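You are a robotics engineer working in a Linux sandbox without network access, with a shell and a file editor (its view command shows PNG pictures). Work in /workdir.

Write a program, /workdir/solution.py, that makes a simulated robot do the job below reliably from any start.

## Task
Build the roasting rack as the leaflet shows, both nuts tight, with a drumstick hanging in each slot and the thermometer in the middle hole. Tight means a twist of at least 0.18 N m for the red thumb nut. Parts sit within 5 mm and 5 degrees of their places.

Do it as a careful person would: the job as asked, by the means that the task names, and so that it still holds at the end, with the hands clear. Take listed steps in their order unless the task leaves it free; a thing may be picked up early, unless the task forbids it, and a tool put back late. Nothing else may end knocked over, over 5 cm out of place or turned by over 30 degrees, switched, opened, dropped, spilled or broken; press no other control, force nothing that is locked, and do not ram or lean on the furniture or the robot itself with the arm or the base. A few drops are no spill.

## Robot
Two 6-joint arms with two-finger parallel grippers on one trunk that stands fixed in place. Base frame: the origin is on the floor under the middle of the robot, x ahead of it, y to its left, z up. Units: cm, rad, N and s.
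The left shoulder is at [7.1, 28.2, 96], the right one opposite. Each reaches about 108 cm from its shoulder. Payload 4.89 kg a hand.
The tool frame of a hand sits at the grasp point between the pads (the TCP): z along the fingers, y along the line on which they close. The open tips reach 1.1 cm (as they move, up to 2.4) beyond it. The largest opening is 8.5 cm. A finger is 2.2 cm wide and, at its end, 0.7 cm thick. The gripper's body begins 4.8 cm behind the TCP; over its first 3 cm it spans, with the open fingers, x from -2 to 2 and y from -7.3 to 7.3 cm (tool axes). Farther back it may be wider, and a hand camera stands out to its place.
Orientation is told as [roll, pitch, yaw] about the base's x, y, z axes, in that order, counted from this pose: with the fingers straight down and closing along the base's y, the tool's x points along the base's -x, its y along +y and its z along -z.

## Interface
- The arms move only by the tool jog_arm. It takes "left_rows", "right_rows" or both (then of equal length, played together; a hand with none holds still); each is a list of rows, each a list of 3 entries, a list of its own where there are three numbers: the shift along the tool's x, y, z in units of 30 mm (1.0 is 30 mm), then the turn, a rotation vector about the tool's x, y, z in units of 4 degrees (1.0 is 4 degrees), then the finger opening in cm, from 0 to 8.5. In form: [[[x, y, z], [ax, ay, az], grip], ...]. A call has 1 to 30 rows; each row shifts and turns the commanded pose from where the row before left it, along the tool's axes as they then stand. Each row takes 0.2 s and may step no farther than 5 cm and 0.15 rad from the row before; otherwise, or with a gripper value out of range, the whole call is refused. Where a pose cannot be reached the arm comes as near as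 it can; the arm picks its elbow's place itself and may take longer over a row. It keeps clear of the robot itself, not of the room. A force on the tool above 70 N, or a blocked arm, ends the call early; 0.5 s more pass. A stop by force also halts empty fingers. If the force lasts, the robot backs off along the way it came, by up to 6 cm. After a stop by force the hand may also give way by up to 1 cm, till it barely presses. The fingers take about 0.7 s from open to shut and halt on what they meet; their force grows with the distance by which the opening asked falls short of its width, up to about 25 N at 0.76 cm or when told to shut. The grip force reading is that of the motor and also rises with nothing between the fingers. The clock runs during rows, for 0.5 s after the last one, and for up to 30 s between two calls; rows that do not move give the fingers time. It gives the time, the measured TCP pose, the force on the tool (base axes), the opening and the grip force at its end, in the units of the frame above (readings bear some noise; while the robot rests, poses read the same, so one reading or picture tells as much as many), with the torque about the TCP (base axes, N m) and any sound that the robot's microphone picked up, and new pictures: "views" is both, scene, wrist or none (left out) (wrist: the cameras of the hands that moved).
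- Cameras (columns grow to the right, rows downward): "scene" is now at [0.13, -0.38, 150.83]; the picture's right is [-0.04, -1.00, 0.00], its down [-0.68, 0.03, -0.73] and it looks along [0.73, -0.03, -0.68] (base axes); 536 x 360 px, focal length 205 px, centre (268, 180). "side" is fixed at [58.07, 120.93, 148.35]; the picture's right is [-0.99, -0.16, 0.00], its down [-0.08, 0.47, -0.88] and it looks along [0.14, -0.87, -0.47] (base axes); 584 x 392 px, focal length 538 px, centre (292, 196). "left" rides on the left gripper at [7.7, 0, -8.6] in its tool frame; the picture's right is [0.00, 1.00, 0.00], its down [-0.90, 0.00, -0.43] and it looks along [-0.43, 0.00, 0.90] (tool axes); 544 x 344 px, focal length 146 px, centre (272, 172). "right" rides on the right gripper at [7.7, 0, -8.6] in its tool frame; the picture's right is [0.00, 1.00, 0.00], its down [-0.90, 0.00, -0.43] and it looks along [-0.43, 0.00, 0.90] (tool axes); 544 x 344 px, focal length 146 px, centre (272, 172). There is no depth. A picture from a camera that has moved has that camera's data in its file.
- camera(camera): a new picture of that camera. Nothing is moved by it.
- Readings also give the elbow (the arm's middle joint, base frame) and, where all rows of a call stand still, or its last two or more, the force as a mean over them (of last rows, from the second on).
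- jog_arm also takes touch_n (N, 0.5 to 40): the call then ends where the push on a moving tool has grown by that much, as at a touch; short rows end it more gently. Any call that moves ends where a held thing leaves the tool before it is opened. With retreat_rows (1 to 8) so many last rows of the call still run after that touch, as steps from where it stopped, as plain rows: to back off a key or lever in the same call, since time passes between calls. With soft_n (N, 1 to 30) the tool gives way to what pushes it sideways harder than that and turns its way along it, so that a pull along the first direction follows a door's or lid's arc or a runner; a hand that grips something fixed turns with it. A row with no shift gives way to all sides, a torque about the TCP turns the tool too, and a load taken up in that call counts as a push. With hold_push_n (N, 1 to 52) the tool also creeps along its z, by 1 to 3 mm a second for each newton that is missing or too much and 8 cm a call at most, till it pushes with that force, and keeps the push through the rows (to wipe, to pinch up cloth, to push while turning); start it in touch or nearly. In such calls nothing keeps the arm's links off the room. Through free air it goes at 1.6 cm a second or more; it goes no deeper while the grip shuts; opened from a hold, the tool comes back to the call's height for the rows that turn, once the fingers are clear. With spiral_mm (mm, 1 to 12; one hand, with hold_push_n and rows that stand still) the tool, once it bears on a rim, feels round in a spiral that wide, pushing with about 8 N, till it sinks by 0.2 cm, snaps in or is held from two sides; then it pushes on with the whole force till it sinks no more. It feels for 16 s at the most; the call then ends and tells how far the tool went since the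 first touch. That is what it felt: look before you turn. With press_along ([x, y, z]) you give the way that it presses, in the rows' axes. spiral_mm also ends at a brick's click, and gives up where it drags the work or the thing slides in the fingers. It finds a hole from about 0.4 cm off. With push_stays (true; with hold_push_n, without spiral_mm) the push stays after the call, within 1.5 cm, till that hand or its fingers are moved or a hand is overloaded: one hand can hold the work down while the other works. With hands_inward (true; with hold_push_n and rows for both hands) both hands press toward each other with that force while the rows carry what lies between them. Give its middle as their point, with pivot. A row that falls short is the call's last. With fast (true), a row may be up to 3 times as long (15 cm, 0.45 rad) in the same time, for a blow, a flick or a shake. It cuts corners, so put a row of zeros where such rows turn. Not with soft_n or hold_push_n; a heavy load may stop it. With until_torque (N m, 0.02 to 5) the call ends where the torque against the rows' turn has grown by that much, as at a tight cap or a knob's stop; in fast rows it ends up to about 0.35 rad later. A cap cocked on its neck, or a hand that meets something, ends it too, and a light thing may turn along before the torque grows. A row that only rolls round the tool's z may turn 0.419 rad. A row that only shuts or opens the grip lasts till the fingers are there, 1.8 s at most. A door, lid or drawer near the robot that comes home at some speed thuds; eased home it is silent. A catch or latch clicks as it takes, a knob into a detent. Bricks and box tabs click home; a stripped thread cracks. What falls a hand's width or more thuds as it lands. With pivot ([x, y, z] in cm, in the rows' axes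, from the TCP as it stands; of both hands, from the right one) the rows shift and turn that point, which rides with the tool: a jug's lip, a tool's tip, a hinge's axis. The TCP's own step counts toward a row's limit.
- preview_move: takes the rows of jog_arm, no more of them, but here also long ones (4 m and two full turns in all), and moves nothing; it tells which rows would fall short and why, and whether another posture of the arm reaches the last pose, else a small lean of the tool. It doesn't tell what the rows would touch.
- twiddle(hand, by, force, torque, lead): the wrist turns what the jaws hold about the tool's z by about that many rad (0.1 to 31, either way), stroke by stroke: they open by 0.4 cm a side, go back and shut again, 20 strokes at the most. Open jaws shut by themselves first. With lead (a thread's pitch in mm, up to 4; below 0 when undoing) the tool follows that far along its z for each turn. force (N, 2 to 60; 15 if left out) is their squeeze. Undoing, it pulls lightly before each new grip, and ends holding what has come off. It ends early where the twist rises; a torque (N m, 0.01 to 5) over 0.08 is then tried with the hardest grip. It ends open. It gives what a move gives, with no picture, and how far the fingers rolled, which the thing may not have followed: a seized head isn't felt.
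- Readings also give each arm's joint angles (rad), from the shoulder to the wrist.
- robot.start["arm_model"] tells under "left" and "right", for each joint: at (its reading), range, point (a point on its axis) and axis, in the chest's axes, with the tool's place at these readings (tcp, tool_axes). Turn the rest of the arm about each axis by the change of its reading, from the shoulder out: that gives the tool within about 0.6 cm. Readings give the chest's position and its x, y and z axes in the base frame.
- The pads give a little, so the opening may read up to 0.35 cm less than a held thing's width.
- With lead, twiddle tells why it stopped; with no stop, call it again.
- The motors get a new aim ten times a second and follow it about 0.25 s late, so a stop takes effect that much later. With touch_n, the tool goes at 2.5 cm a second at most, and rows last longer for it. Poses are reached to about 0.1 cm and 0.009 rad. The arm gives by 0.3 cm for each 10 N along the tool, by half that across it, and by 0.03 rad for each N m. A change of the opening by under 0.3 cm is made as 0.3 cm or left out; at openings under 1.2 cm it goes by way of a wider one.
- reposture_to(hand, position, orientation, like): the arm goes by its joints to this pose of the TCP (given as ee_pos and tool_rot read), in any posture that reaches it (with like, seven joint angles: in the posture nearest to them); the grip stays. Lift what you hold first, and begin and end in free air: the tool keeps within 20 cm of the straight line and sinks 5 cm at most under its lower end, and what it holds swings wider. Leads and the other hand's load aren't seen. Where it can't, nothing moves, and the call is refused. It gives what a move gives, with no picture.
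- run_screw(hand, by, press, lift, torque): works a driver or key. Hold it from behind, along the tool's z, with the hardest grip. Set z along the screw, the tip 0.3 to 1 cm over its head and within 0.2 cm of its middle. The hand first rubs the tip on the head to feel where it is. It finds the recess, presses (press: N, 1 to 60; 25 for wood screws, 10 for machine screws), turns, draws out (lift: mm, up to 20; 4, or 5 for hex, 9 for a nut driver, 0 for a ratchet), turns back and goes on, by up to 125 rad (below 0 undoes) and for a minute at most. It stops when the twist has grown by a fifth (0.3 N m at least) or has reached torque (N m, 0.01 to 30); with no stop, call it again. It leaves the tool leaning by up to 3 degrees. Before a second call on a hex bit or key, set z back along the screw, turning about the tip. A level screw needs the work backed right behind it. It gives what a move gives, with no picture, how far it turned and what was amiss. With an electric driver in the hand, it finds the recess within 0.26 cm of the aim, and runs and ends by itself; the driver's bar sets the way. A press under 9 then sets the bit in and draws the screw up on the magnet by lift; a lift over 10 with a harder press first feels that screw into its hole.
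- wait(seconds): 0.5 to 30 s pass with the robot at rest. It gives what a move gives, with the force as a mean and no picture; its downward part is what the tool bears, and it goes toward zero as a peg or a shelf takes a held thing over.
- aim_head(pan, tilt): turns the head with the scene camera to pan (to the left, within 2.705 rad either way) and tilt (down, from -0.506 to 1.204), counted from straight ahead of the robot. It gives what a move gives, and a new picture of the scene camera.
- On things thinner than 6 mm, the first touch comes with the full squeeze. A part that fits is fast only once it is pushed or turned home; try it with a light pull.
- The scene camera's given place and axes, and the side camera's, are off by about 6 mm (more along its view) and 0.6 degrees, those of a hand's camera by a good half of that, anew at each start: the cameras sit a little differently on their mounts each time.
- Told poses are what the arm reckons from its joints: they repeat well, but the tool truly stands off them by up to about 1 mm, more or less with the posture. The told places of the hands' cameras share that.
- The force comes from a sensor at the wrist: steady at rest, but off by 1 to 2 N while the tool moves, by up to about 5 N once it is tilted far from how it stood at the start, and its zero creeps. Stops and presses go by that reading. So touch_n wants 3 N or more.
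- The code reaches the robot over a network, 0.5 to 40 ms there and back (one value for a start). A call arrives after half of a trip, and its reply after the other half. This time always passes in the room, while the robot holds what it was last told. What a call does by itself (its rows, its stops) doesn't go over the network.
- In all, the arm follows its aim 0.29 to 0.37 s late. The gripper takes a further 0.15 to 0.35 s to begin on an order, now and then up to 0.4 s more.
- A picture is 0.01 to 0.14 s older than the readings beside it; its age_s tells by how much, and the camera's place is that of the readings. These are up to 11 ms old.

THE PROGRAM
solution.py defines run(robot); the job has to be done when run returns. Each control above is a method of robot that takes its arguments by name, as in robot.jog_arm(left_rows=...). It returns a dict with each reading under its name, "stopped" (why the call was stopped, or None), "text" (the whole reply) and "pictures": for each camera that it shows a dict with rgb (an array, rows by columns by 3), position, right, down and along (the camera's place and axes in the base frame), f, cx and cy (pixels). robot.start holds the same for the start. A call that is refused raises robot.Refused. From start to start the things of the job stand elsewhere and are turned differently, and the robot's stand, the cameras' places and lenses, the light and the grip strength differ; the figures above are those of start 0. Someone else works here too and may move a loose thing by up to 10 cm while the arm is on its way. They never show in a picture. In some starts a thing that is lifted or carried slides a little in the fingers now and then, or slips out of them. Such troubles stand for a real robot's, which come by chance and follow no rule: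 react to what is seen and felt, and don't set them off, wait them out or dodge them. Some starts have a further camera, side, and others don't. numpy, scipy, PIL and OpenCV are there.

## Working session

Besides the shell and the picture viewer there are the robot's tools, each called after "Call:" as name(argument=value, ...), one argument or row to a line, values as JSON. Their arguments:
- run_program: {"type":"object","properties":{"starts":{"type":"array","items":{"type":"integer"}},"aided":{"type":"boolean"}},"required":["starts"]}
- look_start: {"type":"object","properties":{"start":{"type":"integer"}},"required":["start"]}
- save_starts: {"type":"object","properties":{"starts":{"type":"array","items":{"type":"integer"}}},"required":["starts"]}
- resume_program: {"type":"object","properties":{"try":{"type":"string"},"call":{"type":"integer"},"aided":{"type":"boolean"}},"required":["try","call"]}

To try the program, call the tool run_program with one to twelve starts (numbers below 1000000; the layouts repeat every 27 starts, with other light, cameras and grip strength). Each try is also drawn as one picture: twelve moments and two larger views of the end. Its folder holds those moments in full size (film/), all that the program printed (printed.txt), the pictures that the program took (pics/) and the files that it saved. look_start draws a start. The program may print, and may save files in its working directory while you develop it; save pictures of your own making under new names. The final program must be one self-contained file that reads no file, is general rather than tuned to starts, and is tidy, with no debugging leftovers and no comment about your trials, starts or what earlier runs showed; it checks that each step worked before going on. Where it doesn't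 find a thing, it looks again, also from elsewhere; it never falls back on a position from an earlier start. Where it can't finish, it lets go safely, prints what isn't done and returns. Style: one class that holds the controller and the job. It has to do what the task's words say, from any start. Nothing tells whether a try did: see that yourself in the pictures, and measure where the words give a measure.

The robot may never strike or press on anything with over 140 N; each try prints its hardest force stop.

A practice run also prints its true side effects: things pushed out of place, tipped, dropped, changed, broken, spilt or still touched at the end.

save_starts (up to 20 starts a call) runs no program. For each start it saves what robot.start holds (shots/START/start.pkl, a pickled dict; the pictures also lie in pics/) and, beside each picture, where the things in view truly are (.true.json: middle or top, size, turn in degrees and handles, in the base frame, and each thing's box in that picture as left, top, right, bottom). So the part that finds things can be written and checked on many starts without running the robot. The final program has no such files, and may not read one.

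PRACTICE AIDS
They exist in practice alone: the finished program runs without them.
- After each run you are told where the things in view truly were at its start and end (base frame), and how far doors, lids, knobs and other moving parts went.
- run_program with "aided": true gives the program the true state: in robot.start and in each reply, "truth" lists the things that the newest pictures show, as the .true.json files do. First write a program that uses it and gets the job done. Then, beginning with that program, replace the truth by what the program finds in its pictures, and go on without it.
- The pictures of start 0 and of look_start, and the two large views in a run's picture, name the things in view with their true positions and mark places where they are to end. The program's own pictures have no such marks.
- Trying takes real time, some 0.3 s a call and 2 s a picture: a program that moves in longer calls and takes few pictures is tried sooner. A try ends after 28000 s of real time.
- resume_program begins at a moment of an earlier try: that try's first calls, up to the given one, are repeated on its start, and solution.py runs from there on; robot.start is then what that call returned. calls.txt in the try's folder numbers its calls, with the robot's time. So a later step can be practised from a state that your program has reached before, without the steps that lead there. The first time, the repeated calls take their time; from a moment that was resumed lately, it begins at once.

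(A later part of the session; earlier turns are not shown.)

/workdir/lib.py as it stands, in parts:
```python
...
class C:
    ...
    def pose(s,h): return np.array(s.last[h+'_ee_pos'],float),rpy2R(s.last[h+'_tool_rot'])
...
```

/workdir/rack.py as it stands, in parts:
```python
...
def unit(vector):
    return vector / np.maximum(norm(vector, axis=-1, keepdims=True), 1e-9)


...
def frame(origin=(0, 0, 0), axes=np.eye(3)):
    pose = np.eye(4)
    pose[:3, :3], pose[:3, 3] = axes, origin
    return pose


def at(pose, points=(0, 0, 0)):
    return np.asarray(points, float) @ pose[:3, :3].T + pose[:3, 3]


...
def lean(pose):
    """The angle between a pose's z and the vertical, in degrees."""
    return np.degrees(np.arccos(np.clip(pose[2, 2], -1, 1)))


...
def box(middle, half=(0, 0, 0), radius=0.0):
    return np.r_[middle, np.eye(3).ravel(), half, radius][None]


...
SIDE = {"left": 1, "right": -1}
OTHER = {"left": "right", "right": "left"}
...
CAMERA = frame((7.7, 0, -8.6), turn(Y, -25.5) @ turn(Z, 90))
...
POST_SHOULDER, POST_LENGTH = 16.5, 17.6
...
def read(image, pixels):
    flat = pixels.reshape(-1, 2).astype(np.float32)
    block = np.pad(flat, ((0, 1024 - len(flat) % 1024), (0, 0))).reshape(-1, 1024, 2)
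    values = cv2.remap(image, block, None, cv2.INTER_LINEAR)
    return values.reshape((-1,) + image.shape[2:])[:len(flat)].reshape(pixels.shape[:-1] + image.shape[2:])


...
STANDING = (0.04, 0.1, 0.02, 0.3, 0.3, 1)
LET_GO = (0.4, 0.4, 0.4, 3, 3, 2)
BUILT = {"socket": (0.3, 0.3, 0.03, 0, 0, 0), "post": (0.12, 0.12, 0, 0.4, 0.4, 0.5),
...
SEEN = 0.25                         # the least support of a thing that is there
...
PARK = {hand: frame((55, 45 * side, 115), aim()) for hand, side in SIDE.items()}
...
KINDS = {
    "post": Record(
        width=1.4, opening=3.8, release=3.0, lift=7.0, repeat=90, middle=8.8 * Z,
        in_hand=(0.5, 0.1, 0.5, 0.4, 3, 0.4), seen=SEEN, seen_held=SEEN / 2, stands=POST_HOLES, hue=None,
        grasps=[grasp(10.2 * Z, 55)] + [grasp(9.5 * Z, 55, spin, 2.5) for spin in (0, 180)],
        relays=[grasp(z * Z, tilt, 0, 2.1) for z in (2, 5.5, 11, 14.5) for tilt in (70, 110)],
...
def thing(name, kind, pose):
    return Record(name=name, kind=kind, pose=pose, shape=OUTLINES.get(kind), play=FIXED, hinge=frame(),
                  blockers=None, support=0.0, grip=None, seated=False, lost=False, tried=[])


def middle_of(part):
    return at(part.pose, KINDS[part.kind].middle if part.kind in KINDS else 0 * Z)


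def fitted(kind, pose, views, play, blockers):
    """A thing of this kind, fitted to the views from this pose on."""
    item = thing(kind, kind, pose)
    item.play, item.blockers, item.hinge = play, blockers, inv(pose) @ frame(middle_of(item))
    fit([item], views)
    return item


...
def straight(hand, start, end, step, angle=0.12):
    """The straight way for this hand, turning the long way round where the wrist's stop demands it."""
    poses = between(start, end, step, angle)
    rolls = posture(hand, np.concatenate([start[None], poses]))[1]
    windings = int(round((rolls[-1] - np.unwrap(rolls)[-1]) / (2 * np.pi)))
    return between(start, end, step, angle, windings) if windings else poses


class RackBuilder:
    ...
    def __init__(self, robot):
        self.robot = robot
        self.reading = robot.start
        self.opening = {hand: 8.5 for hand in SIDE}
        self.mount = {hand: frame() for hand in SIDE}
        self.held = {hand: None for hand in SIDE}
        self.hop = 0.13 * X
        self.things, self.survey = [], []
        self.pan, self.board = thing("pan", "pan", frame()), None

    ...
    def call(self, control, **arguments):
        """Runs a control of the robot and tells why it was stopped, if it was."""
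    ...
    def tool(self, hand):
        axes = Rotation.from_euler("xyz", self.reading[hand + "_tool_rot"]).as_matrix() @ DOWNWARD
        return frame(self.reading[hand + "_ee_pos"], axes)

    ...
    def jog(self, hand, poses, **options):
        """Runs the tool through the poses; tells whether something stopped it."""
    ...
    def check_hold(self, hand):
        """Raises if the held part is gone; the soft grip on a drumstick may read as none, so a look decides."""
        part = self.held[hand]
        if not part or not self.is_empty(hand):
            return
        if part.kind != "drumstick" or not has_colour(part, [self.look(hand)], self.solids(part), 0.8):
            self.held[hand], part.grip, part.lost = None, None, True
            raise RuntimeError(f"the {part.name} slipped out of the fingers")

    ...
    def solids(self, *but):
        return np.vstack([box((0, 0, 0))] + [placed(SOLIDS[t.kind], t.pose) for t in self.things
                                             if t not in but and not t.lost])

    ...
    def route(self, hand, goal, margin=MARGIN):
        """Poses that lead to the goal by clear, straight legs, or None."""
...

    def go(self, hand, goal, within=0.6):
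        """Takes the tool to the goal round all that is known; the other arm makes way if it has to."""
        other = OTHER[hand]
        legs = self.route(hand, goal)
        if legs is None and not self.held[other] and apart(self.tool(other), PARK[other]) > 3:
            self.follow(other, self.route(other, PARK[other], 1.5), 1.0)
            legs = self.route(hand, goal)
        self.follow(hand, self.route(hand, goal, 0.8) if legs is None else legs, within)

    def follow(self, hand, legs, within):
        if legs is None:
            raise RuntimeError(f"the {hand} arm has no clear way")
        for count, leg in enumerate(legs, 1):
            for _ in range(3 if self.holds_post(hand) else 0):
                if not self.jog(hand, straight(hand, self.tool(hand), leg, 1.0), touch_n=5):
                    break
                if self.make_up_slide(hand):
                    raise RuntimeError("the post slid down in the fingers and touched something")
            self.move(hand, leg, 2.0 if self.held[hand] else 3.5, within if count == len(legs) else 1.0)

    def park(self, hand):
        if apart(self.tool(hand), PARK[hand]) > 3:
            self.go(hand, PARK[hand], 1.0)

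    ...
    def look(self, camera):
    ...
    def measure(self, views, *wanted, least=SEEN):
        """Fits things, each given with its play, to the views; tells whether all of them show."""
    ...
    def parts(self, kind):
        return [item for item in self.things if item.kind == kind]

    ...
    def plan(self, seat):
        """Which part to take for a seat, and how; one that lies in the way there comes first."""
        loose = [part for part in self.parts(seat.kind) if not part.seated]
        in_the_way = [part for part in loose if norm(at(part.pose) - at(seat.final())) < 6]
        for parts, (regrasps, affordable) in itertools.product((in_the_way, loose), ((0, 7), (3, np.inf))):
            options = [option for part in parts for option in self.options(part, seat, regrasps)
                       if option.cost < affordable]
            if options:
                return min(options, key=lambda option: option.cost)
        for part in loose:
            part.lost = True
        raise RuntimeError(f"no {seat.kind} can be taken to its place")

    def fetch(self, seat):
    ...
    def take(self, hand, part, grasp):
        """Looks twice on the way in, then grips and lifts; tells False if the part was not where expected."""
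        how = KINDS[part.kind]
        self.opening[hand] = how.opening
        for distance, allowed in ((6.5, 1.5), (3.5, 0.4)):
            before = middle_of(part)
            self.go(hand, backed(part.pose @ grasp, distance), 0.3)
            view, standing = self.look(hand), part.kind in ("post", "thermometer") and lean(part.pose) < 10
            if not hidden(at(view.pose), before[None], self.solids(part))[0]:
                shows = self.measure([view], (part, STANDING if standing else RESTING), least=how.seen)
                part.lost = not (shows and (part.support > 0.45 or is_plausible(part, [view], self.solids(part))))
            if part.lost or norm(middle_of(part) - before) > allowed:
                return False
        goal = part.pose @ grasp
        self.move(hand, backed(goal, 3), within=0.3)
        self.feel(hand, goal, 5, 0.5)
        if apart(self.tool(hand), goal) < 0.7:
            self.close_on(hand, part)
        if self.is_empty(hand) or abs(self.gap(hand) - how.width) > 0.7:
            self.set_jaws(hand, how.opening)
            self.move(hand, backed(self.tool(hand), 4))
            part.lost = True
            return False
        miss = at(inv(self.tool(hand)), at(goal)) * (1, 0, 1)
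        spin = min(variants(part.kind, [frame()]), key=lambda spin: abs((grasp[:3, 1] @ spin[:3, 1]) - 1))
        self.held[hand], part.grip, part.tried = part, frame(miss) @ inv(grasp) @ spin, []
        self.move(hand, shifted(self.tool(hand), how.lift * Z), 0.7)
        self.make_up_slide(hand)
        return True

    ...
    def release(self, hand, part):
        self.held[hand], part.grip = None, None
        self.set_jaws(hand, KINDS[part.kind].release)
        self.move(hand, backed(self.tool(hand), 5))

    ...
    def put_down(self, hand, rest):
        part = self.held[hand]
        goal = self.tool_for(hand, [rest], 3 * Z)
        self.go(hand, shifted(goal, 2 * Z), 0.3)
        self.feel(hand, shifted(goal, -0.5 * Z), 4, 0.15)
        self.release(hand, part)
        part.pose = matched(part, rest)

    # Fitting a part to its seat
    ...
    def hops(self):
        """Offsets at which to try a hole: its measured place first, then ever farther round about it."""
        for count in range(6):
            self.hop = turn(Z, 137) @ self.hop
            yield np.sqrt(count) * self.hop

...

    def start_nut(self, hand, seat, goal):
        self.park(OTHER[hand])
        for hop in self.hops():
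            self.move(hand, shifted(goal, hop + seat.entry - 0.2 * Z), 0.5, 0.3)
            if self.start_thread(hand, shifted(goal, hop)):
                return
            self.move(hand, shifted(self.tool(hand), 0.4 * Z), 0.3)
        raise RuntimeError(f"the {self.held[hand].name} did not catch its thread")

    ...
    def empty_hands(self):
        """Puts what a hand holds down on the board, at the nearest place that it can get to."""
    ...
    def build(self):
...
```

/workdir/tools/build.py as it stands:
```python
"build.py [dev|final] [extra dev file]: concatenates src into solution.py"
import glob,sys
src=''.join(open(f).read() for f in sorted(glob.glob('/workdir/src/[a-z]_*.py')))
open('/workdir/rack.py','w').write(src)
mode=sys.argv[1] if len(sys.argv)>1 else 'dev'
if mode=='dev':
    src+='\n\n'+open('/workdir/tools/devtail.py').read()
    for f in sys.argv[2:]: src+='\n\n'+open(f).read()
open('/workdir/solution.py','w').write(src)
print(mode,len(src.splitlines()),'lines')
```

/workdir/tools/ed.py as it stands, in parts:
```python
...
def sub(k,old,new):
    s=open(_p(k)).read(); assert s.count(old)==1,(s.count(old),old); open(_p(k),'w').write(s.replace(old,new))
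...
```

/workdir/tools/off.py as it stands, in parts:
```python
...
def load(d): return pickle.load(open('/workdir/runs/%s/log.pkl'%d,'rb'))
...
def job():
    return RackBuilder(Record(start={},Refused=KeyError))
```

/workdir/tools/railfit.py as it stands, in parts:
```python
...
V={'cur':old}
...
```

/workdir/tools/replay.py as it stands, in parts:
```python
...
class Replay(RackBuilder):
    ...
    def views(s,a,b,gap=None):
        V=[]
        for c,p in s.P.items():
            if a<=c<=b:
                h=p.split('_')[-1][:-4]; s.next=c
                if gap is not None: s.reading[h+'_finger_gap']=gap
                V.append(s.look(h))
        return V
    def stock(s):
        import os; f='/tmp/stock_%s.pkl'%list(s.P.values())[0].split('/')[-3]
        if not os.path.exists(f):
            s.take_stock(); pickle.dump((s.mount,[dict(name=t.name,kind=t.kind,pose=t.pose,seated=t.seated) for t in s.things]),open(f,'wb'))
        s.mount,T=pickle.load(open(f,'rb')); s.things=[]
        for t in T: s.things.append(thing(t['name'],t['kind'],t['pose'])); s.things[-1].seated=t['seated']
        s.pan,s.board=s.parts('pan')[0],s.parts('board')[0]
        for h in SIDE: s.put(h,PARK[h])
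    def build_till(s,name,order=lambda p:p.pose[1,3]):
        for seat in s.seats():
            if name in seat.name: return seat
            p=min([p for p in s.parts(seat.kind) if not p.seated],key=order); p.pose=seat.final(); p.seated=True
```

View /workdir/v/a.png

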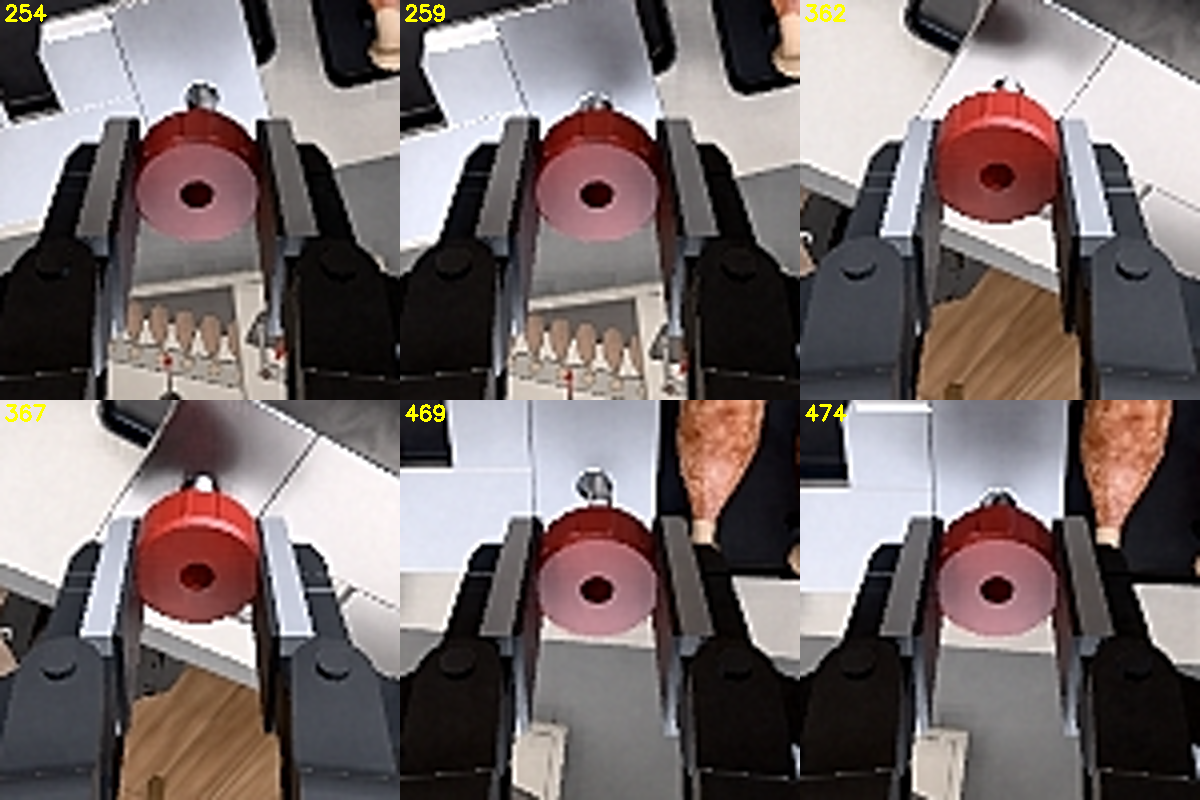

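```bash
cd /workdir && cat tools/off.py | head -40; cat > /tmp/g.py <<'E'
exec(open('/workdir/tools/off.py').read())
import glob
rows=[]
for f in sorted(glob.glob('/workdir/runs/04[0267]_*/log.pkl')):
    L=pickle.load(open(f,'rb')); V=L['views']; out=[]
    for e in L['log']:
        if 'identify' in e or 'fallen' in e or not e['after']: continue
        a=e['after'][0]
        if a['kind']!='nut' or tuple(a['play'])!=(0.2, 0.1, 0.3, 0.4, 1.2, 0.4): continue
        v=V[e['views'][0]]; g=at(inv(v['tool'])@a['pose'])-(0,0,2.65)
        tr=[u for u in v['truth'] if 'nut' in u['name']]
        t=min([at(inv(v['tool']),np.array(u['centre']))-(0,0,1.85) for u in tr],key=norm) if tr else None
        out.append('%.2f(%s)'%(norm(g),'%.2f'%norm(t) if t is not None else '-')); rows.append(g)
    print(f.split('/')[-2],*out)
rows=np.array(rows); print(rows.mean(0),rows.std(0),np.percentile(norm(rows,axis=1),[50,90,97,100]))
E
python /tmp/g.py
```

```text
"offline replay helpers; exec after building"
import sys,glob,pickle,time,numpy as np,cv2
from PIL import Image
for _f in sorted(glob.glob('/workdir/src/[a-z]_*.py')): exec(compile(open(_f).read(),_f,'exec'))
np.set_printoptions(precision=2,suppress=True,linewidth=170)
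def load(d): return pickle.load(open('/workdir/runs/%s/log.pkl'%d,'rb'))
def mk(v,told=False):
    raw=cv2.imdecode(v['png'],1); t=v['told']
    pose=frame(t['position'],Rotation.from_matrix(np.column_stack([t[k] for k in('right','down','along')])).as_matrix()) if told else v['pose'].copy()
    return Record(raw=raw,rgb=cv2.GaussianBlur(raw.astype(np.float32)*float(.95/np.percentile(raw,95)),(0,0),.6),slopes={},trusted=False,f=v['f'],centre=v['centre'],pose=pose,
        free=np.unpackbits(v['free'])[:np.prod(v['shape'])].reshape(v['shape']).astype(np.float32),other_arm=v['other_arm'],v=v,camera=v['camera'],tag=v.get('tag'))
def unsnap(s,pose=None):
    t=thing(s['name'],s['kind'],s['pose'].copy() if pose is None else pose.copy()); t.play,t.hinge,t.blockers,t.support=s['play'],s['hinge'],s['blockers'],s['support']
    if s['shape'] in globals(): t.shape=globals()[s['shape']]
    return t
def rv(T): return np.r_[T[:3,3],np.degrees(Rotation.from_matrix(T[:3,:3]).as_rotvec())]
def overlay(v,parts,s=4,box=None,pad=12,dots=True):
    px=[draw(v,p.shape,p.pose,p.blockers)[1] for p in parts]; a=np.vstack(px+[project(v,np.array([middle_of(p) for p in parts]))[0]]) if px else None
    H,W=v.raw.shape[:2]
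    l,t,r,b=box or (int(np.clip(a[:,0].min()-pad,0,W-20)),int(np.clip(a[:,1].min()-pad,0,H-20)),int(np.clip(a[:,0].max()+pad,20,W)),int(np.clip(a[:,1].max()+pad,20,H)))
    if s>20: s=min(10,s/max(r-l,b-t))
    im=cv2.resize(v.raw[t:b,l:r],None,fx=s,fy=s,interpolation=cv2.INTER_CUBIC)
    for a in px*dots:
        for q,f in zip(a,read(v.free,a)):
            cv2.circle(im,tuple(np.round(np.clip((q-(l,t)+.5)*s-.5,-9999,9999)).astype(int).tolist()),1 if s>1.5 else 0,(0,255,0) if f>.9 else (255,0,255),-1)
    return im
def save(path,ims,cols=1):
    rows=[]
    for k in range(0,len(ims),cols):
        r=ims[k:k+cols]; h=max(i.shape[0] for i in r)
        rows.append(np.hstack([np.pad(i,((0,h-i.shape[0]),(0,2),(0,0))) for i in r]))
    w=max(i.shape[1] for i in rows)
    Image.fromarray(np.vstack([np.pad(i,((0,2),(0,w-i.shape[1]),(0,0))) for i in rows])).save(path)
TRUE={'post':'post','rail':'rail','nut':'nut','drumstick':'drum','thermometer':'thermo','pan':'pan','tray':'tray'}
def centre_of(t):
    return at(t.pose,{'post':(0,0,8.8),'rail':(-.12,0,-.2),'nut':(0,0,.8),'thermometer':(0,0,-2.75),'pan':(.27,0,-1.8),'tray':(0,0,.95)}.get(t.kind,(0,0,0)))
def err(t,truth):
    c=centre_of(t); T=[u for u in truth if t.kind in TRUE and TRUE[t.kind] in u['name']]
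    return c-min(T,key=lambda u:norm(u['centre']-c))['centre'] if T else np.full(3,np.nan)
def plane(v,T,ar,br,s,g=1):
040_start115 0.07(0.13) 0.07(0.07) 0.12(0.06) 0.07(0.07)
040_start145 0.21(0.13) 0.23(0.12) 0.12(0.05) 0.11(0.09)
040_start179 0.11(0.18) 0.19(0.19) 0.08(0.17) 0.09(0.11)
040_start181 0.04(0.14) 0.13(0.14) 0.17(0.20) 0.16(0.18)
040_start185 0.11(0.19) 0.17(0.16) 0.07(0.07) 0.08(0.09)
040_start186 0.15(0.12) 0.16(0.10) 0.08(0.12) 0.12(0.11)
040_start187 0.09(0.08) 0.10(0.08) 0.11(0.26) 0.07(0.30)
040_start188 0.11(0.24) 0.10(0.23) 0.11(0.18) 0.07(0.21)
042_start181 0.10(0.16) 0.08(0.20) 0.14(0.17) 0.04(0.15) 0.05(0.14) 0.10(0.12) 0.06(0.13)
042_start188 0.07(0.21) 0.05(0.19) 0.04(0.23) 0.05(0.20)
042_start190 0.13(0.10) 0.24(0.10) 0.12(0.20) 0.11(0.17)
042_start191 0.34(0.16) 0.26(0.19) 0.18(0.25) 0.23(0.23)
042_start194 0.14(0.19) 0.13(0.22) 0.13(0.08) 0.11(0.09)
042_start202 0.19(0.12) 0.17(0.15)
042_start203 0.13(0.09) 0.17(0.03) 0.10(0.14) 0.13(0.11)
042_start206 0.21(0.22) 0.28(0.24) 0.09(0.11) 0.08(0.14)
046_start305 0.14(0.10) 0.18(0.12) 0.15(0.13) 0.25(0.18)
046_start306 0.07(0.14) 0.39(0.16) 0.51(0.10) 0.07(0.21) 0.09(0.25)
046_start307 0.24(0.24) 0.28(0.18) 0.06(0.12) 0.10(0.05)
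046_start308 0.17(0.14) 0.19(0.19) 0.07(0.25) 0.13(0.19)
046_start309 0.33(0.17) 0.24(0.19) 0.14(0.15) 0.09(0.11)
046_start310 0.07(0.19) 0.08(0.15) 0.24(0.03) 0.24(0.06)
046_start311 0.04(0.14) 0.06(0.17) 0.12(0.16) 0.15(0.13)
046_start312 0.22(0.18) 0.23(0.25) 0.03(0.07) 0.03(0.09)
047_start306 0.05(0.10) 0.11(0.10) 0.08(0.06) 0.15(0.06)
047_start309 0.27(0.20) 0.22(0.25) 0.18(0.18) 0.18(0.26)
047_start310 0.02(0.15) 0.23(0.12) 0.16(0.14) 0.19(0.08)
047_start311 0.24(0.09) 0.12(0.06) 0.08(0.20) 0.08(0.18)
047_start315 0.14(0.15) 0.08(0.14) 0.03(0.14) 0.03(0.12)
047_start317 0.13(0.13) 0.14(0.14) 0.11(0.22) 0.09(0.18)
047_start319 0.15(0.17) 0.18(0.19) 0.08(0.15) 0.08(0.11)
047_start323 0.05(0.04) 0.06(0.09) 0.22(0.16) 0.26(0.14)
[ 0.01 -0.01 -0.03] [0.1  0.05 0.11] [0.12 0.24 0.29 0.51]
```

```bash
cd /workdir && cat >> /tmp/g.py <<'E'
s=unit(np.array([0,0,1.85])-at(CAMERA)); p=np.array([s[2],0,-s[0]]); print(s,p)
a=rows@p; print('perp',a.mean(),a.std(),np.sort(a)[[0,1,2,3,-4,-3,-2,-1]]); a=rows@s; print('along',a.mean(),a.std(),np.sort(a)[[0,1,2,3,-4,-3,-2,-1]])
E
python /tmp/g.py | tail -3; cat > /tmp/r.py <<'E'
exec(open('/workdir/tools/replay.py').read())
s=unit(np.array([0,0,1.85])-at(CAMERA)); p=np.array([s[2],0,-s[0]])
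J=Replay('056_start257'); J.stock(); seat=J.build_till('left nut')
nut=[n for n in J.parts('nut') if not n.seated][0]
for start in ('chain','fresh'):
  nut.grip=inv(KINDS['nut'].grasps[0])
  for c in (254,259,362,367,469,474):
    V=J.views(c,c,2.55)
    if start=='fresh': nut.grip=inv(KINDS['nut'].grasps[0])
    J.held['left']=nut; nut.pose=J.tool('left')@nut.grip
    ok=J.measure(V,(nut,KINDS['nut'].in_hand),least=.18); g=at(nut.grip)-(0,0,2.65)
    print(start,c,ok,'%.2f'%nut.support,g,'perp %.2f'%(g@p),'tilt %.1f'%(180-lean(nut.grip)))
E
python /tmp/r.py
```

```text
[-0.59  0.    0.81] [0.81 0.   0.59]
perp -0.011456195030480284 0.04669589205451264 [-0.14 -0.13 -0.12 -0.11  0.08  0.08  0.09  0.12]
along -0.03487207913049304 0.13871727851221025 [-0.32 -0.28 -0.27 -0.26  0.26  0.32  0.38  0.5 ]
chain 254 True 0.61 [-0.1   0.03  0.15] perp 0.01 tilt 0.2
chain 259 True 0.58 [-0.15  0.03  0.21] perp 0.01 tilt 0.5
chain 362 True 0.55 [0.2  0.04 0.43] perp 0.41 tilt 1.4
chain 367 True 0.56 [0.31 0.04 0.3 ] perp 0.43 tilt 2.0
chain 469 True 0.61 [-0.01  0.03  0.19] perp 0.11 tilt 1.6
chain 474 True 0.56 [-0.06  0.04  0.26] perp 0.11 tilt 1.5
fresh 254 True 0.61 [-0.1   0.03  0.15] perp 0.01 tilt 0.2
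fresh 259 True 0.61 [-0.09  0.03  0.14] perp 0.01 tilt 0.2
fresh 362 True 0.62 [0.28 0.04 0.31] perp 0.41 tilt 0.9
fresh 367 True 0.59 [0.32 0.04 0.27] perp 0.41 tilt 1.0
fresh 469 True 0.61 [-0.07  0.03  0.23] perp 0.08 tilt 0.1
fresh 474 True 0.59 [-0.04  0.03  0.21] perp 0.09 tilt 0.2
```

```bash
cd /workdir && nproc && cat > tools/nutgrip.py <<'E'
"nutgrip.py RUN: how far off the pads' middle the held nut shows before each first twiddle (final-build runs)"
exec(open('/workdir/tools/replay.py').read())
run=sys.argv[1]; J=Replay(run); J.stock(); out=[]
C=[l.split() for l in open(f'/workdir/runs/{run}/calls.txt')]; C={int(c[0]):c[3] for c in C if c[0].isdigit()}
seen=set()
for t in [c for c in C if C[c]=='twiddle']:
    cams=[c for c in J.P if c<t][-2:]
    if cams[0] in seen: continue
    seen.add(cams[0]); c=cams[0]; h=J.P[c].split('_')[-1][:-4]; v=J.views(c,c,2.55)[0]
    due=J.tool(h)@inv(KINDS['nut'].grasps[0])
    s=fitted('nut',due,[v],(0.3,0.3,0.3,0.4,0.4,0.4),box((0,0,0))); m=at(due,KINDS['nut'].middle)
    out.append('%d %s sup %.2f off %.2f |'%(c,h,s.support,norm(np.cross(middle_of(s)-m,unit(m-at(v.pose))))))
print(run,*out)
E
export OMP_NUM_THREADS=1 OPENBLAS_NUM_THREADS=1; time (ls runs | grep -E '^(048|049|050|055|056)_' | timeout 560 xargs -P $(nproc) -n1 python tools/nutgrip.py 2>&1 | grep -v '^ ' | sort)
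```

```text
2
048_start208 205 right sup 0.39 off 0.04 | 254 left sup 0.48 off 0.13 |
048_start209 202 right sup 0.48 off 0.05 | 317 left sup 0.57 off 0.02 |
048_start210 207 right sup 0.40 off 0.01 | 322 left sup 0.50 off 0.03 |
048_start211 207 right sup 0.59 off 0.06 | 273 left sup 0.42 off 0.05 |
048_start212 203 right sup 0.56 off 0.01 | 252 left sup 0.65 off 0.05 |
048_start213 205 right sup 0.60 off 0.11 | 255 left sup 0.62 off 0.09 |
048_start214 205 right sup 0.58 off 0.07 | 253 left sup 0.61 off 0.03 |
048_start215 204 right sup 0.54 off 0.02 | 252 left sup 0.61 off 0.05 |
049_start216 203 right sup 0.55 off 0.05 | 252 left sup 0.58 off 0.04 |
049_start217 204 right sup 0.62 off 0.09 | 252 left sup 0.57 off 0.04 |
049_start218 207 right sup 0.56 off 0.05 | 255 left sup 0.56 off 0.06 |
049_start219 205 right sup 0.60 off 0.07 | 254 left sup 0.56 off 0.01 |
049_start220 204 right sup 0.60 off 0.02 | 252 left sup 0.62 off 0.09 |
049_start221 203 right sup 0.54 off 0.03 | 329 left sup 0.66 off 0.07 |
049_start222 206 right sup 0.62 off 0.05 | 273 left sup 0.59 off 0.03 |
049_start223 201 right sup 0.47 off 0.18 | 249 left sup 0.54 off 0.09 |
050_start224 245 right sup 0.59 off 0.05 | 331 left sup 0.51 off 0.05 |
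050_start225 211 right sup 0.63 off 0.02 | 279 left sup 0.61 off 0.01 |
050_start226 208 right sup 0.43 off 0.03 | 258 left sup 0.58 off 0.07 |
050_start227 208 right sup 0.61 off 0.02 | 256 left sup 0.56 off 0.10 |
real	9m20.014s
user	8m48.865s
sys	0m6.497s
```

```bash
cd /workdir && cat tools/ed.py; sed -n 1,30p src/a_geometry.py; grep -n "POST_SHOULDER\|STUD\|RAIL_LEVEL" src/[a-d]_*.py | head -20
```

```text
"edit helpers: exec in a script; sub(file, old, new), cut(file, from, to, new)"
import glob
def _p(k): return glob.glob('/workdir/src/%s_*.py'%k)[0] if len(k)==1 else '/workdir/'+k
def sub(k,old,new):
    s=open(_p(k)).read(); assert s.count(old)==1,(s.count(old),old); open(_p(k),'w').write(s.replace(old,new))
def cut(k,a,b,new):
    s=open(_p(k)).read(); assert s.count(a)==1,(s.count(a),a); i=s.index(a); j=s.index(b,i+1) if b else len(s); open(_p(k),'w').write(s[:i]+new+s[j:])
"""Builds the roasting rack: posts, rail, nuts, drumsticks and thermometer.

Parts are found by fitting their outlines to the hand cameras' pictures. One hand carries
a part while the other watches, so that the part and its seat are measured together.
"""
import contextlib
import itertools
from types import SimpleNamespace as Record

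import cv2
import numpy as np
from numpy.linalg import inv, norm
from scipy.sparse.csgraph import dijkstra
from scipy.spatial.transform import Rotation

X, Y, Z = np.eye(3)
DOWNWARD = np.diag([-1.0, 1.0, -1.0])
GREY = np.array([0.33, 0.34, 0.33])
RED = np.array([1.0, -0.5, -0.5])


def unit(vector):
    return vector / np.maximum(norm(vector, axis=-1, keepdims=True), 1e-9)


def turn(axis, degrees):
    return Rotation.from_rotvec(np.radians(degrees) * unit(np.asarray(axis, float))).as_matrix()


def frame(origin=(0, 0, 0), axes=np.eye(3)):
src/c_parts.py:13:POST_SHOULDER, POST_LENGTH = 16.5, 17.6
src/c_parts.py:14:RAIL_THICKNESS, STUD = 0.4, 0.7     # the stud stands out of the rail by that much
src/c_parts.py:15:RAIL_LEVEL = POST_SHOULDER + RAIL_THICKNESS - SOCKET_DEPTH
src/c_parts.py:52:    stud = cylinder(eye, 0.27, POST_SHOULDER + 0.2, POST_LENGTH, 0.25)
src/c_parts.py:53:    return np.vstack([prism(eye, rectangle(0.7, 0.7), 0, POST_SHOULDER, 0.22, 0.7),
src/c_parts.py:54:                      stud[stud[:, 2] > POST_SHOULDER + 0.3]])
```

```bash
cd /workdir && cat > /tmp/e.py <<'E'
exec(open('/workdir/tools/ed.py').read())
sub('f','''        self.held = {hand: None for hand in SIDE}
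''','''        self.held = {hand: None for hand in SIDE}
        self.trail = {hand: [] for hand in SIDE}
''')
sub('f','''        """Raises if the held part is gone; the soft grip on a drumstick may read as none, so a look decides."""
''','''        """Raises if the held part is gone, after drawing the fingers back, since it may lie right beside them.

        The soft grip on a drumstick may read as none, so there a look decides.
        """
''')
sub('f','''            self.held[hand], part.grip, part.lost = None, None, True
''','''            part.lost = True
            self.release(hand, part)
''')
sub('f','''    def go(self, hand, goal, within=0.6):''','''    def tight_route(self, hand, goal, margin):
        """A route with less to spare; a hand that is hemmed in first feels its way back as it came."""
        while self.trail[hand] and self.route(hand, PARK[hand], margin) is None:
            if self.jog(hand, straight(hand, self.tool(hand), self.trail[hand].pop(), 1.0), touch_n=8):
                break
        return self.route(hand, goal, margin)

    def go(self, hand, goal, within=0.6):''')
sub('f','self.follow(other, self.route(other, PARK[other], 1.5), 1.0)','self.follow(other, self.tight_route(other, PARK[other], 1.5), 1.0)')
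sub('f','self.follow(hand, self.route(hand, goal, 0.8) if legs','self.follow(hand, self.tight_route(hand, goal, 0.8) if legs')
sub('f','''        for count, leg in enumerate(legs, 1):
''','''        for count, leg in enumerate(legs, 1):
            self.trail[hand] = self.trail[hand][-3:] + [self.tool(hand)]
''')
sub('f','''        self.held[hand], part.grip, part.tried = part, frame(miss) @ inv(grasp) @ spin, []
''','''        if part.kind == "nut" and any(norm(at(inv(post.pose), at(part.pose)) - POST_LENGTH * Z) < 1.0
                                      for post in self.parts("post") if post.seated):
            self.call("twiddle", hand=hand, by=-31, force=15, lead=-1.0)
        self.held[hand], part.grip, part.tried = part, frame(miss) @ inv(grasp) @ spin, []
''')
sub('f','''        """Looks twice on the way in, then grips and lifts; tells False if the part was not where expected."""
''','''        """Looks twice on the way in, then grips and lifts; tells False if the part was not where expected.

        A nut that was left on a stud may have caught its thread, so it is undone first.
        """
''')
sub('f','''    def start_nut(self, hand, seat, goal):
        self.park(OTHER[hand])
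        for hop in self.hops():
''','''    def has_slid(self, hand, nut):
        """Whether a held nut shows off the middle of the pads."""
        view, due = self.look(hand), self.tool(hand) @ inv(KINDS["nut"].grasps[0])
        seen = fitted("nut", due, [view], CENTRED, self.solids(nut))
        middle = at(due, KINDS["nut"].middle)
        return seen.support > SEEN and norm(np.cross(middle_of(seen) - middle, unit(middle - at(view.pose)))) > 0.3

    def start_nut(self, hand, seat, goal):
        """Tries a nut on its stud till it catches; one that has slid in the fingers is put down, to be taken anew."""
        nut = self.held[hand]
        self.park(OTHER[hand])
        for hop in self.hops():
            if self.has_slid(hand, nut):
                self.empty_hands()
                raise RuntimeError(f"the {nut.name} slid in the fingers")
''')
sub('f','raise RuntimeError(f"the {self.held[hand].name} did not catch its thread")','raise RuntimeError(f"the {nut.name} did not catch its thread")')
sub('f','''                raise
            self.release(hand, part)
''','''                raise
''')
sub('e','''LET_GO = (''','''CENTRED = (0.3, 0.3, 0.3, 0.4, 0.4, 0.4)
LET_GO = (''')
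E
python /tmp/e.py && python tools/build.py dev && awk 'length>120' rack.py | wc -l; grep -n "install\|SLID\|!!!" runs/047_start311/dev.txt | head -20
```

```text
dev 1815 lines
0
35: 144.0 #73 install the post in the right socket
53: 213.4 #115 install the post in the left socket
71: 272.7 #158 install the rail
89: 319.6 #187 install the right nut
117: 559.0 #236 install the left nut
145: 793.0 #286 install the drumstick in slot 3
174: 869.3 #335 install the drumstick in slot 2
203: 945.0 #386 install the drumstick in slot 1
232:1020.6 #438 install the drumstick in slot 4
261:1099.9 #489 install the drumstick in slot 5
290:1175.7 #540 install the drumstick in slot 6
319:1250.3 #592 install the thermometer
```

```bash
cd /workdir && cat > tools/resume_final.py <<'E'
"resume_final.py RUN 'seat' 'last seat' EXTRA.py: dev solution going on from a final-build run; EXTRA defines prepare(job)"
exec(open('/workdir/tools/replay.py').read())
import subprocess
J=Replay(sys.argv[1]); J.stock(); name=J.build_till(sys.argv[2]).name
s=dict(things=[dict(name=t.name,kind=t.kind,pose=t.pose.tolist(),seated=t.seated) for t in J.things],mount={h:m.tolist() for h,m in J.mount.items()})
open('/tmp/res.py','w').write(open(sys.argv[4]).read()+'''
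def dev_main(job):
    s=%r
    job.mount={h:np.array(m) for h,m in s['mount'].items()}
    for t in s['things']:
        x=thing(t['name'],t['kind'],np.array(t['pose'])); x.seated=t['seated']; job.things.append(x)
    job.pan,job.board=job.parts('pan')[0],job.parts('board')[0]
    seats=job.seats
    def rest():
        on=False
        for seat in seats():
            on=on or seat.name==%r
            if on: yield seat
            if on and %r in seat.name: return
    job.seats=rest; job.take_stock=lambda:prepare(job); job.build()
'''%(s,name,sys.argv[3]))
subprocess.run(['python','/workdir/tools/build.py','dev','/tmp/res.py']); print(name)
for t in J.things: print(t.name,at(t.pose),t.seated)
E
cat > /tmp/pa.py <<'E'
def prepare(job):
    job.opening={'left':0,'right':2.0}
    nut=[n for n in job.parts('nut') if not n.seated][0]
    nut.grip=inv(KINDS['nut'].grasps[0]); job.held['left']=nut; job.call('wait',seconds=.5)
    try: job.check_hold('left')
    except RuntimeError as e: print(e)
E
python tools/resume_final.py 056_start257 'left nut' 'slot 4' /tmp/pa.py
```

```text
dev 1838 lines
the left nut
board [88.08  6.07 75.35] False
stands [88.08  6.07 75.35] False
pan [89.29  6.08 78.95] True
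left socket [89.3  24.7  78.95] True
right socket [ 89.29 -12.54  78.95] True
tray 1 [92.04 39.54 75.35] False
tray 2 [ 91.98 -27.38  75.35] False
rail [89.29  6.08 92.65] True
post 1 [89.3  24.7  75.75] True
post 2 [ 89.29 -12.54  75.75] True
thermometer [ 75.52 -32.45  82.85] False
drumstick 1 [92.15 32.92 77.86] False
drumstick 2 [92.13 39.53 77.86] False
drumstick 3 [92.12 46.13 77.89] False
drumstick 4 [ 92.07 -20.75  77.86] False
drumstick 5 [ 92.07 -27.36  77.86] False
drumstick 6 [ 92.06 -33.97  77.86] False
nut 1 [70.45  7.64 75.34] False
nut 2 [ 89.29 -12.54  92.65] True
```

Call:
resume_program(
  try="056_start257",
  call=379,
  aided=true,
)

```text
start 257: the program ran to its end; ended at 1449 s after 301 calls; force stops 0; side effects: none; picture: runs/058_start257/film.png
truly, at the start (base frame, cm): rack post middle [75.5, 44.5, 84.6], turned -90.0 degrees; rack post middle [75.5, 37.5, 84.6], turned -90.0 degrees; slotted rail middle [102.0, 6.0, 77.0], turned -90.0 degrees; spiced drumstick middle [92.0, 46.0, 77.9], turned -90.0 degrees; spiced drumstick middle [92.0, 39.4, 77.9], turned -90.0 degrees; spiced drumstick middle [92.0, 32.8, 77.9], turned -90.0 degrees; spiced drumstick middle [92.0, -20.8, 77.9], turned -90.0 degrees; spiced drumstick middle [92.0, -27.4, 77.9], turned -90.0 degrees; spiced drumstick middle [92.0, -34.0, 77.9], turned -90.0 degrees; oven thermometer middle [75.5, -32.5, 80.1], turned -90.0 degrees; red thumb nut middle [71.0, -25.5, 76.2], turned -29.0 degrees; red thumb nut middle [70.4, 7.6, 76.2], turned -149.0 degrees; ribbed meat tray middle [92.0, 39.4, 76.3], turned -90.0 degrees
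truly, at the end (base frame, cm): rack post middle [88.7, 26.3, 84.6], turned -92.0 degrees; rack post middle [88.9, -10.9, 84.6], turned -91.0 degrees; slotted rail middle [88.6, 7.6, 92.5], turned -90.0 degrees; spiced drumstick middle [87.6, 10.4, 87.8], turned -87.0 degrees; spiced drumstick middle [92.0, 39.4, 77.9], turned -90.0 degrees; spiced drumstick middle [92.0, 32.8, 77.9], turned -90.0 degrees; spiced drumstick middle [87.7, -6.6, 87.8], turned -86.0 degrees; spiced drumstick middle [87.7, -0.9, 87.8], turned -85.0 degrees; spiced drumstick middle [87.7, 4.8, 87.8], turned -70.0 degrees; oven thermometer middle [75.5, -32.5, 80.1], turned -90.0 degrees; red thumb nut middle [88.9, -10.9, 93.5], turned -42.0 degrees; red thumb nut middle [88.7, 26.3, 93.5], turned 79.0 degrees
the nut 1 slipped out of the fingers
The rack is built.
real 997 s, robot 1449 s, views 62
```

```bash
cd /workdir && sed -n 1,75p runs/058_start257/dev.txt | cut -c1-190; cat > /tmp/pb.py <<'E'
def prepare(job):
    job.opening={'left':0,'right':2.0}
    nut=[n for n in job.parts('nut') if not n.seated][0]
    nut.grip=inv(KINDS['nut'].grasps[0]); job.held['left']=nut; job.call('wait',seconds=.5)
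    st=job.start_thread; n=[0]
    def once(hand,goal):
        r=st(hand,goal)
        if r and not n[0]:
            n[0]=1; p=job.held[hand]; p.lost=True; job.release(hand,p); raise RuntimeError('dev: let go of the threaded nut')
        return r
    job.start_thread=once
E
python tools/resume_final.py 056_start257 'left nut' 'left nut' /tmp/pb.py | head -2
```

```text
 818.7 #1 release left nut 1
 822.9 #4 install the left nut
 823.9   #5 find_again nut 1
 855.2     search nut 4.4s 1
 855.2     S0 nut sup 0.39 at [88.99 25.94 94.04] lean 90.0/0 E[ 0.29 -0.26 -0.06]
 855.2     F1 fallen nut 16.5s 7
 855.2        nut sup 0.67 at [88.76 26.25 94.04] lean 1.8/0 E[ 0.06  0.05 -0.06]
 855.2        nut sup 0.66 at [88.76 26.25 94.05] lean 2.4/0 E[ 0.06  0.05 -0.05]
 855.2        nut sup 0.66 at [88.76 26.25 94.04] lean 2.0/0 E[ 0.06  0.05 -0.06]
 855.2     #27 identify nut 1
 890.9       -> I2 True nut 1 sup 0.48 at [88.73 26.23 94.06] lean 0.2/0 E[ 0.03  0.03 -0.04] axis [ 0. -0.  1.]
 890.9   #36 take left nut 1
 897.7     M3 nut 1 sup 0.70 at [88.78 26.26 94.05] lean 0.1/0 E[ 0.08  0.06 -0.05] mv 0.06
 899.5     M4 nut 1 sup 0.69 at [88.72 26.29 94.05] lean 0.2/0 E[ 0.02  0.09 -0.05] mv 0.06
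 900.4     #43 feel left
 902.4       -> False short [-0.04  0.01  0.11] p [88.76, 26.28, 95.79] F [0.4, -0.1, 0.9] T [0.02, 0.08, 0.02] gap 4.4/0.1
 902.4     #44 close_on left nut 1
 905.2       -> p [88.75, 26.23, 95.81] F [0.5, 0.2, 1.2] T [-0.04, 0.09, 0.01] gap 2.6/33.0
 906.8   #47 align left the left nut
 915.6     S5 rail sup 0.50 at [88.56  7.6  92.45] lean 0.0/0 E[ 0.06  0.   -0.05]
 915.6     M6 nut 1 sup 0.53 at [89.4  24.65 95.79] lean 0.5/0 E[ 0.1   0.05 -0.01] mv 0.12
 915.6     M6 rail sup 0.52 at [88.56  7.61 92.46] lean 0.1/0 E[ 0.06  0.01 -0.04] mv 0.01
 919.4     S7 rail sup 0.50 at [88.56  7.62 92.45] lean 0.0/0 E[ 0.06  0.02 -0.05]
 919.4     M8 nut 1 sup 0.55 at [88.5  26.23 94.92] lean 0.6/0 E[0.   0.13 0.02] mv 0.05
 919.4     M8 rail sup 0.51 at [88.57  7.62 92.45] lean 0.1/0 E[ 0.07  0.02 -0.05] mv 0.01
 927.3   #62 start_thread left
 927.3     #62 heft left
 937.2       -> -0.6
 937.2     #68 feel left
 940.9       -> True short [-0.06 -0.03 -0.73] p [88.48, 26.25, 95.8] F [0.9, 0.1, 1.1] T [0.07, 0.1, 0.02] gap 2.57/32.7
 945.7     #70 heft left
 956.2       -> 2.8666666666666667
 959.2   #78 tighten left nut 1 the left nut
 959.2     twiddle [88.92, 26.4, 95.54] None
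1022.2     twiddle [88.78, 26.36, 95.4] None
1086.1     twiddle [88.84, 26.39, 95.22] the twist at the wrist rose to the torque asked for
1126.5     S9 rail sup 0.56 at [88.65  7.69 92.45] lean 0.0/0 E[ 0.05  0.09 -0.05]
1126.5     -> p [88.78, 26.38, 98.24] F [1.2, -0.2, 0.8] T [0.04, 0.17, -0.02] gap 3.67/0.0
1126.5 #86 install the drumstick in slot 3
1127.6   #87 take right drumstick 6
1137.7     M10 drumstick 6 sup 0.50 at [ 92.   -33.97  77.87] lean 90.1/90 E[ 0.    0.03 -0.03] mv 0.06
1139.7     M11 drumstick 6 sup 0.45 at [ 91.99 -33.97  77.88] lean 90.1/90 E[-0.01  0.03 -0.02] mv 0.03
1140.5     #94 feel right
1142.5       -> False short [ 0.   -0.01 -0.02] p [89.87, -33.68, 79.17] F [-0.6, 0.1, 0.0] T [-0.03, -0.06, 0.04] gap 5.47/0.1
1142.5     #95 close_on right drumstick 6
1150.1       jaws 4.03 gap 4.17/4.1
1150.1       -> p [90.0, -33.59, 79.18] F [-0.5, -0.5, 0.2] T [0.02, -0.06, 0.02] gap 4.17/4.1
1151.9   #102 align right the drumstick in slot 3
1165.6     S12 rail sup 0.47 at [88.67  7.57 92.45] lean 0.0/0 E[ 0.07 -0.03 -0.05]
1165.6     M13 drumstick 6 sup 0.40 at [82.22  4.94 88.66] lean 14.3/14 E[ 0.12  0.04 -0.04] mv 0.28
1165.6     M13 rail sup 0.64 at [88.64  7.62 92.53] lean 0.2/0 E[0.04 0.02 0.03] mv 0.09
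1169.0     S14 rail sup 0.47 at [88.72  7.62 92.45] lean 0.0/0 E[ 0.12  0.02 -0.05]
1169.0     M15 drumstick 6 sup 0.39 at [82.61  4.74 88.9 ] lean 12.1/12 E[ 0.11  0.04 -0.1 ] mv 0.07
1169.0     M15 rail sup 0.60 at [88.68  7.64 92.51] lean 0.0/0 E[0.08 0.04 0.01] mv 0.07
1170.4   #115 feel right
1173.8     -> False short [-0.03 -0.03 -0.06] p [84.85, 4.81, 87.31] F [1.3, -2.9, -0.9] T [0.22, 0.0, 0.45] gap 4.11/3.6
1175.8   S16 rail sup 0.49 at [88.65  7.6  92.45] lean 0.0/0 E[ 0.05  0.   -0.05]
1175.8   M17 drumstick 6 sup 0.37 at [86.91  4.87 89.03] lean 12.0/12 E[0.11 0.07 0.03] mv 0.06
1175.8   #120 feel right
1178.9     -> True short [-0.08  0.03 -0.34] p [84.7, 4.75, 86.39] F [2.0, -3.2, 0.5] T [0.24, -0.01, 0.44] gap 4.11/3.4
1178.9   #121 release right drumstick 6
1182.7   #124 nudge right drumstick 6 the drumstick in slot 3
1189.8     #128 feel right
1193.2       -> False short [ 0.04 -0.03 -0.13] p [84.39, 4.79, 94.8] F [0.7, -3.1, -0.2] T [0.22, -0.05, 0.49] gap 0.0/26.6
1194.8     #130 inspect right drumstick 6 the drumstick in slot 3
1201.5       S18 rail sup 0.51 at [88.65  7.68 92.45] lean 0.0/0 E[ 0.05  0.08 -0.05]
1201.5       M19 drumstick 6 sup 0.45 at [87.87  4.83 87.69] lean 0.7/0 E[ 0.17  0.03 -0.11] mv 0.21
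1201.5 #135 install the drumstick in slot 2
1202.8   #136 take right drumstick 5
1212.8     M20 drumstick 5 sup 0.53 at [ 92.05 -27.38  77.87] lean 90.1/90 E[ 0.05  0.02 -0.03] mv 0.03
1214.7     M21 drumstick 5 sup 0.51 at [ 92.01 -27.36  77.89] lean 89.9/90 E[ 0.01  0.04 -0.01] mv 0.04
1215.5     #144 feel right
1217.3       -> False short [0.01 0.04 0.06] p [89.88, -27.67, 79.09] F [-0.8, -0.1, 0.6] T [-0.02, -0.11, -0.03] gap 5.56/0.1
1217.3     #145 close_on right drumstick 5
1224.7       jaws 4.03 gap 4.2/2.7
dev 1843 lines
the left nut
```

Call:
resume_program(
  try="056_start257",
  call=359,
  aided=true,
)

```text
start 257: the program ran to its end; ended at 1311 s after 226 calls; force stops 0; side effects: none; picture: runs/059_start257/film.png
truly, at the start (base frame, cm): rack post middle [75.5, 44.5, 84.6], turned -90.0 degrees; rack post middle [75.5, 37.5, 84.6], turned -90.0 degrees; slotted rail middle [102.0, 6.0, 77.0], turned -90.0 degrees; spiced drumstick middle [92.0, 46.0, 77.9], turned -90.0 degrees; spiced drumstick middle [92.0, 39.4, 77.9], turned -90.0 degrees; spiced drumstick middle [92.0, 32.8, 77.9], turned -90.0 degrees; spiced drumstick middle [92.0, -20.8, 77.9], turned -90.0 degrees; spiced drumstick middle [92.0, -27.4, 77.9], turned -90.0 degrees; spiced drumstick middle [92.0, -34.0, 77.9], turned -90.0 degrees; oven thermometer middle [75.5, -32.5, 80.1], turned -90.0 degrees; red thumb nut middle [71.0, -25.5, 76.2], turned -29.0 degrees; red thumb nut middle [70.4, 7.6, 76.2], turned -149.0 degrees; ribbed meat tray middle [92.0, 39.4, 76.3], turned -90.0 degrees
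truly, at the end (base frame, cm): rack post middle [89.2, 24.8, 84.6], turned -92.0 degrees; rack post middle [88.9, -12.4, 84.6], turned -92.0 degrees; slotted rail middle [88.8, 6.1, 92.5], turned -90.0 degrees; spiced drumstick middle [92.0, 46.0, 77.9], turned -90.0 degrees; spiced drumstick middle [92.0, 39.4, 77.9], turned -90.0 degrees; spiced drumstick middle [92.0, 32.8, 77.9], turned -90.0 degrees; spiced drumstick middle [92.0, -20.8, 77.9], turned -90.0 degrees; spiced drumstick middle [92.0, -27.4, 77.9], turned -90.0 degrees; spiced drumstick middle [92.0, -34.0, 77.9], turned -90.0 degrees; oven thermometer middle [75.5, -32.5, 80.1], turned -90.0 degrees; red thumb nut middle [88.9, -12.4, 93.5], turned -43.0 degrees; red thumb nut middle [89.2, 24.8, 93.5], turned 84.0 degrees
Trouble with the left nut: the nut 1 slid in the fingers.
Trouble with the left nut: dev: let go of the threaded nut.
The rack is built.
real 1894 s, robot 1311 s, views 54
```

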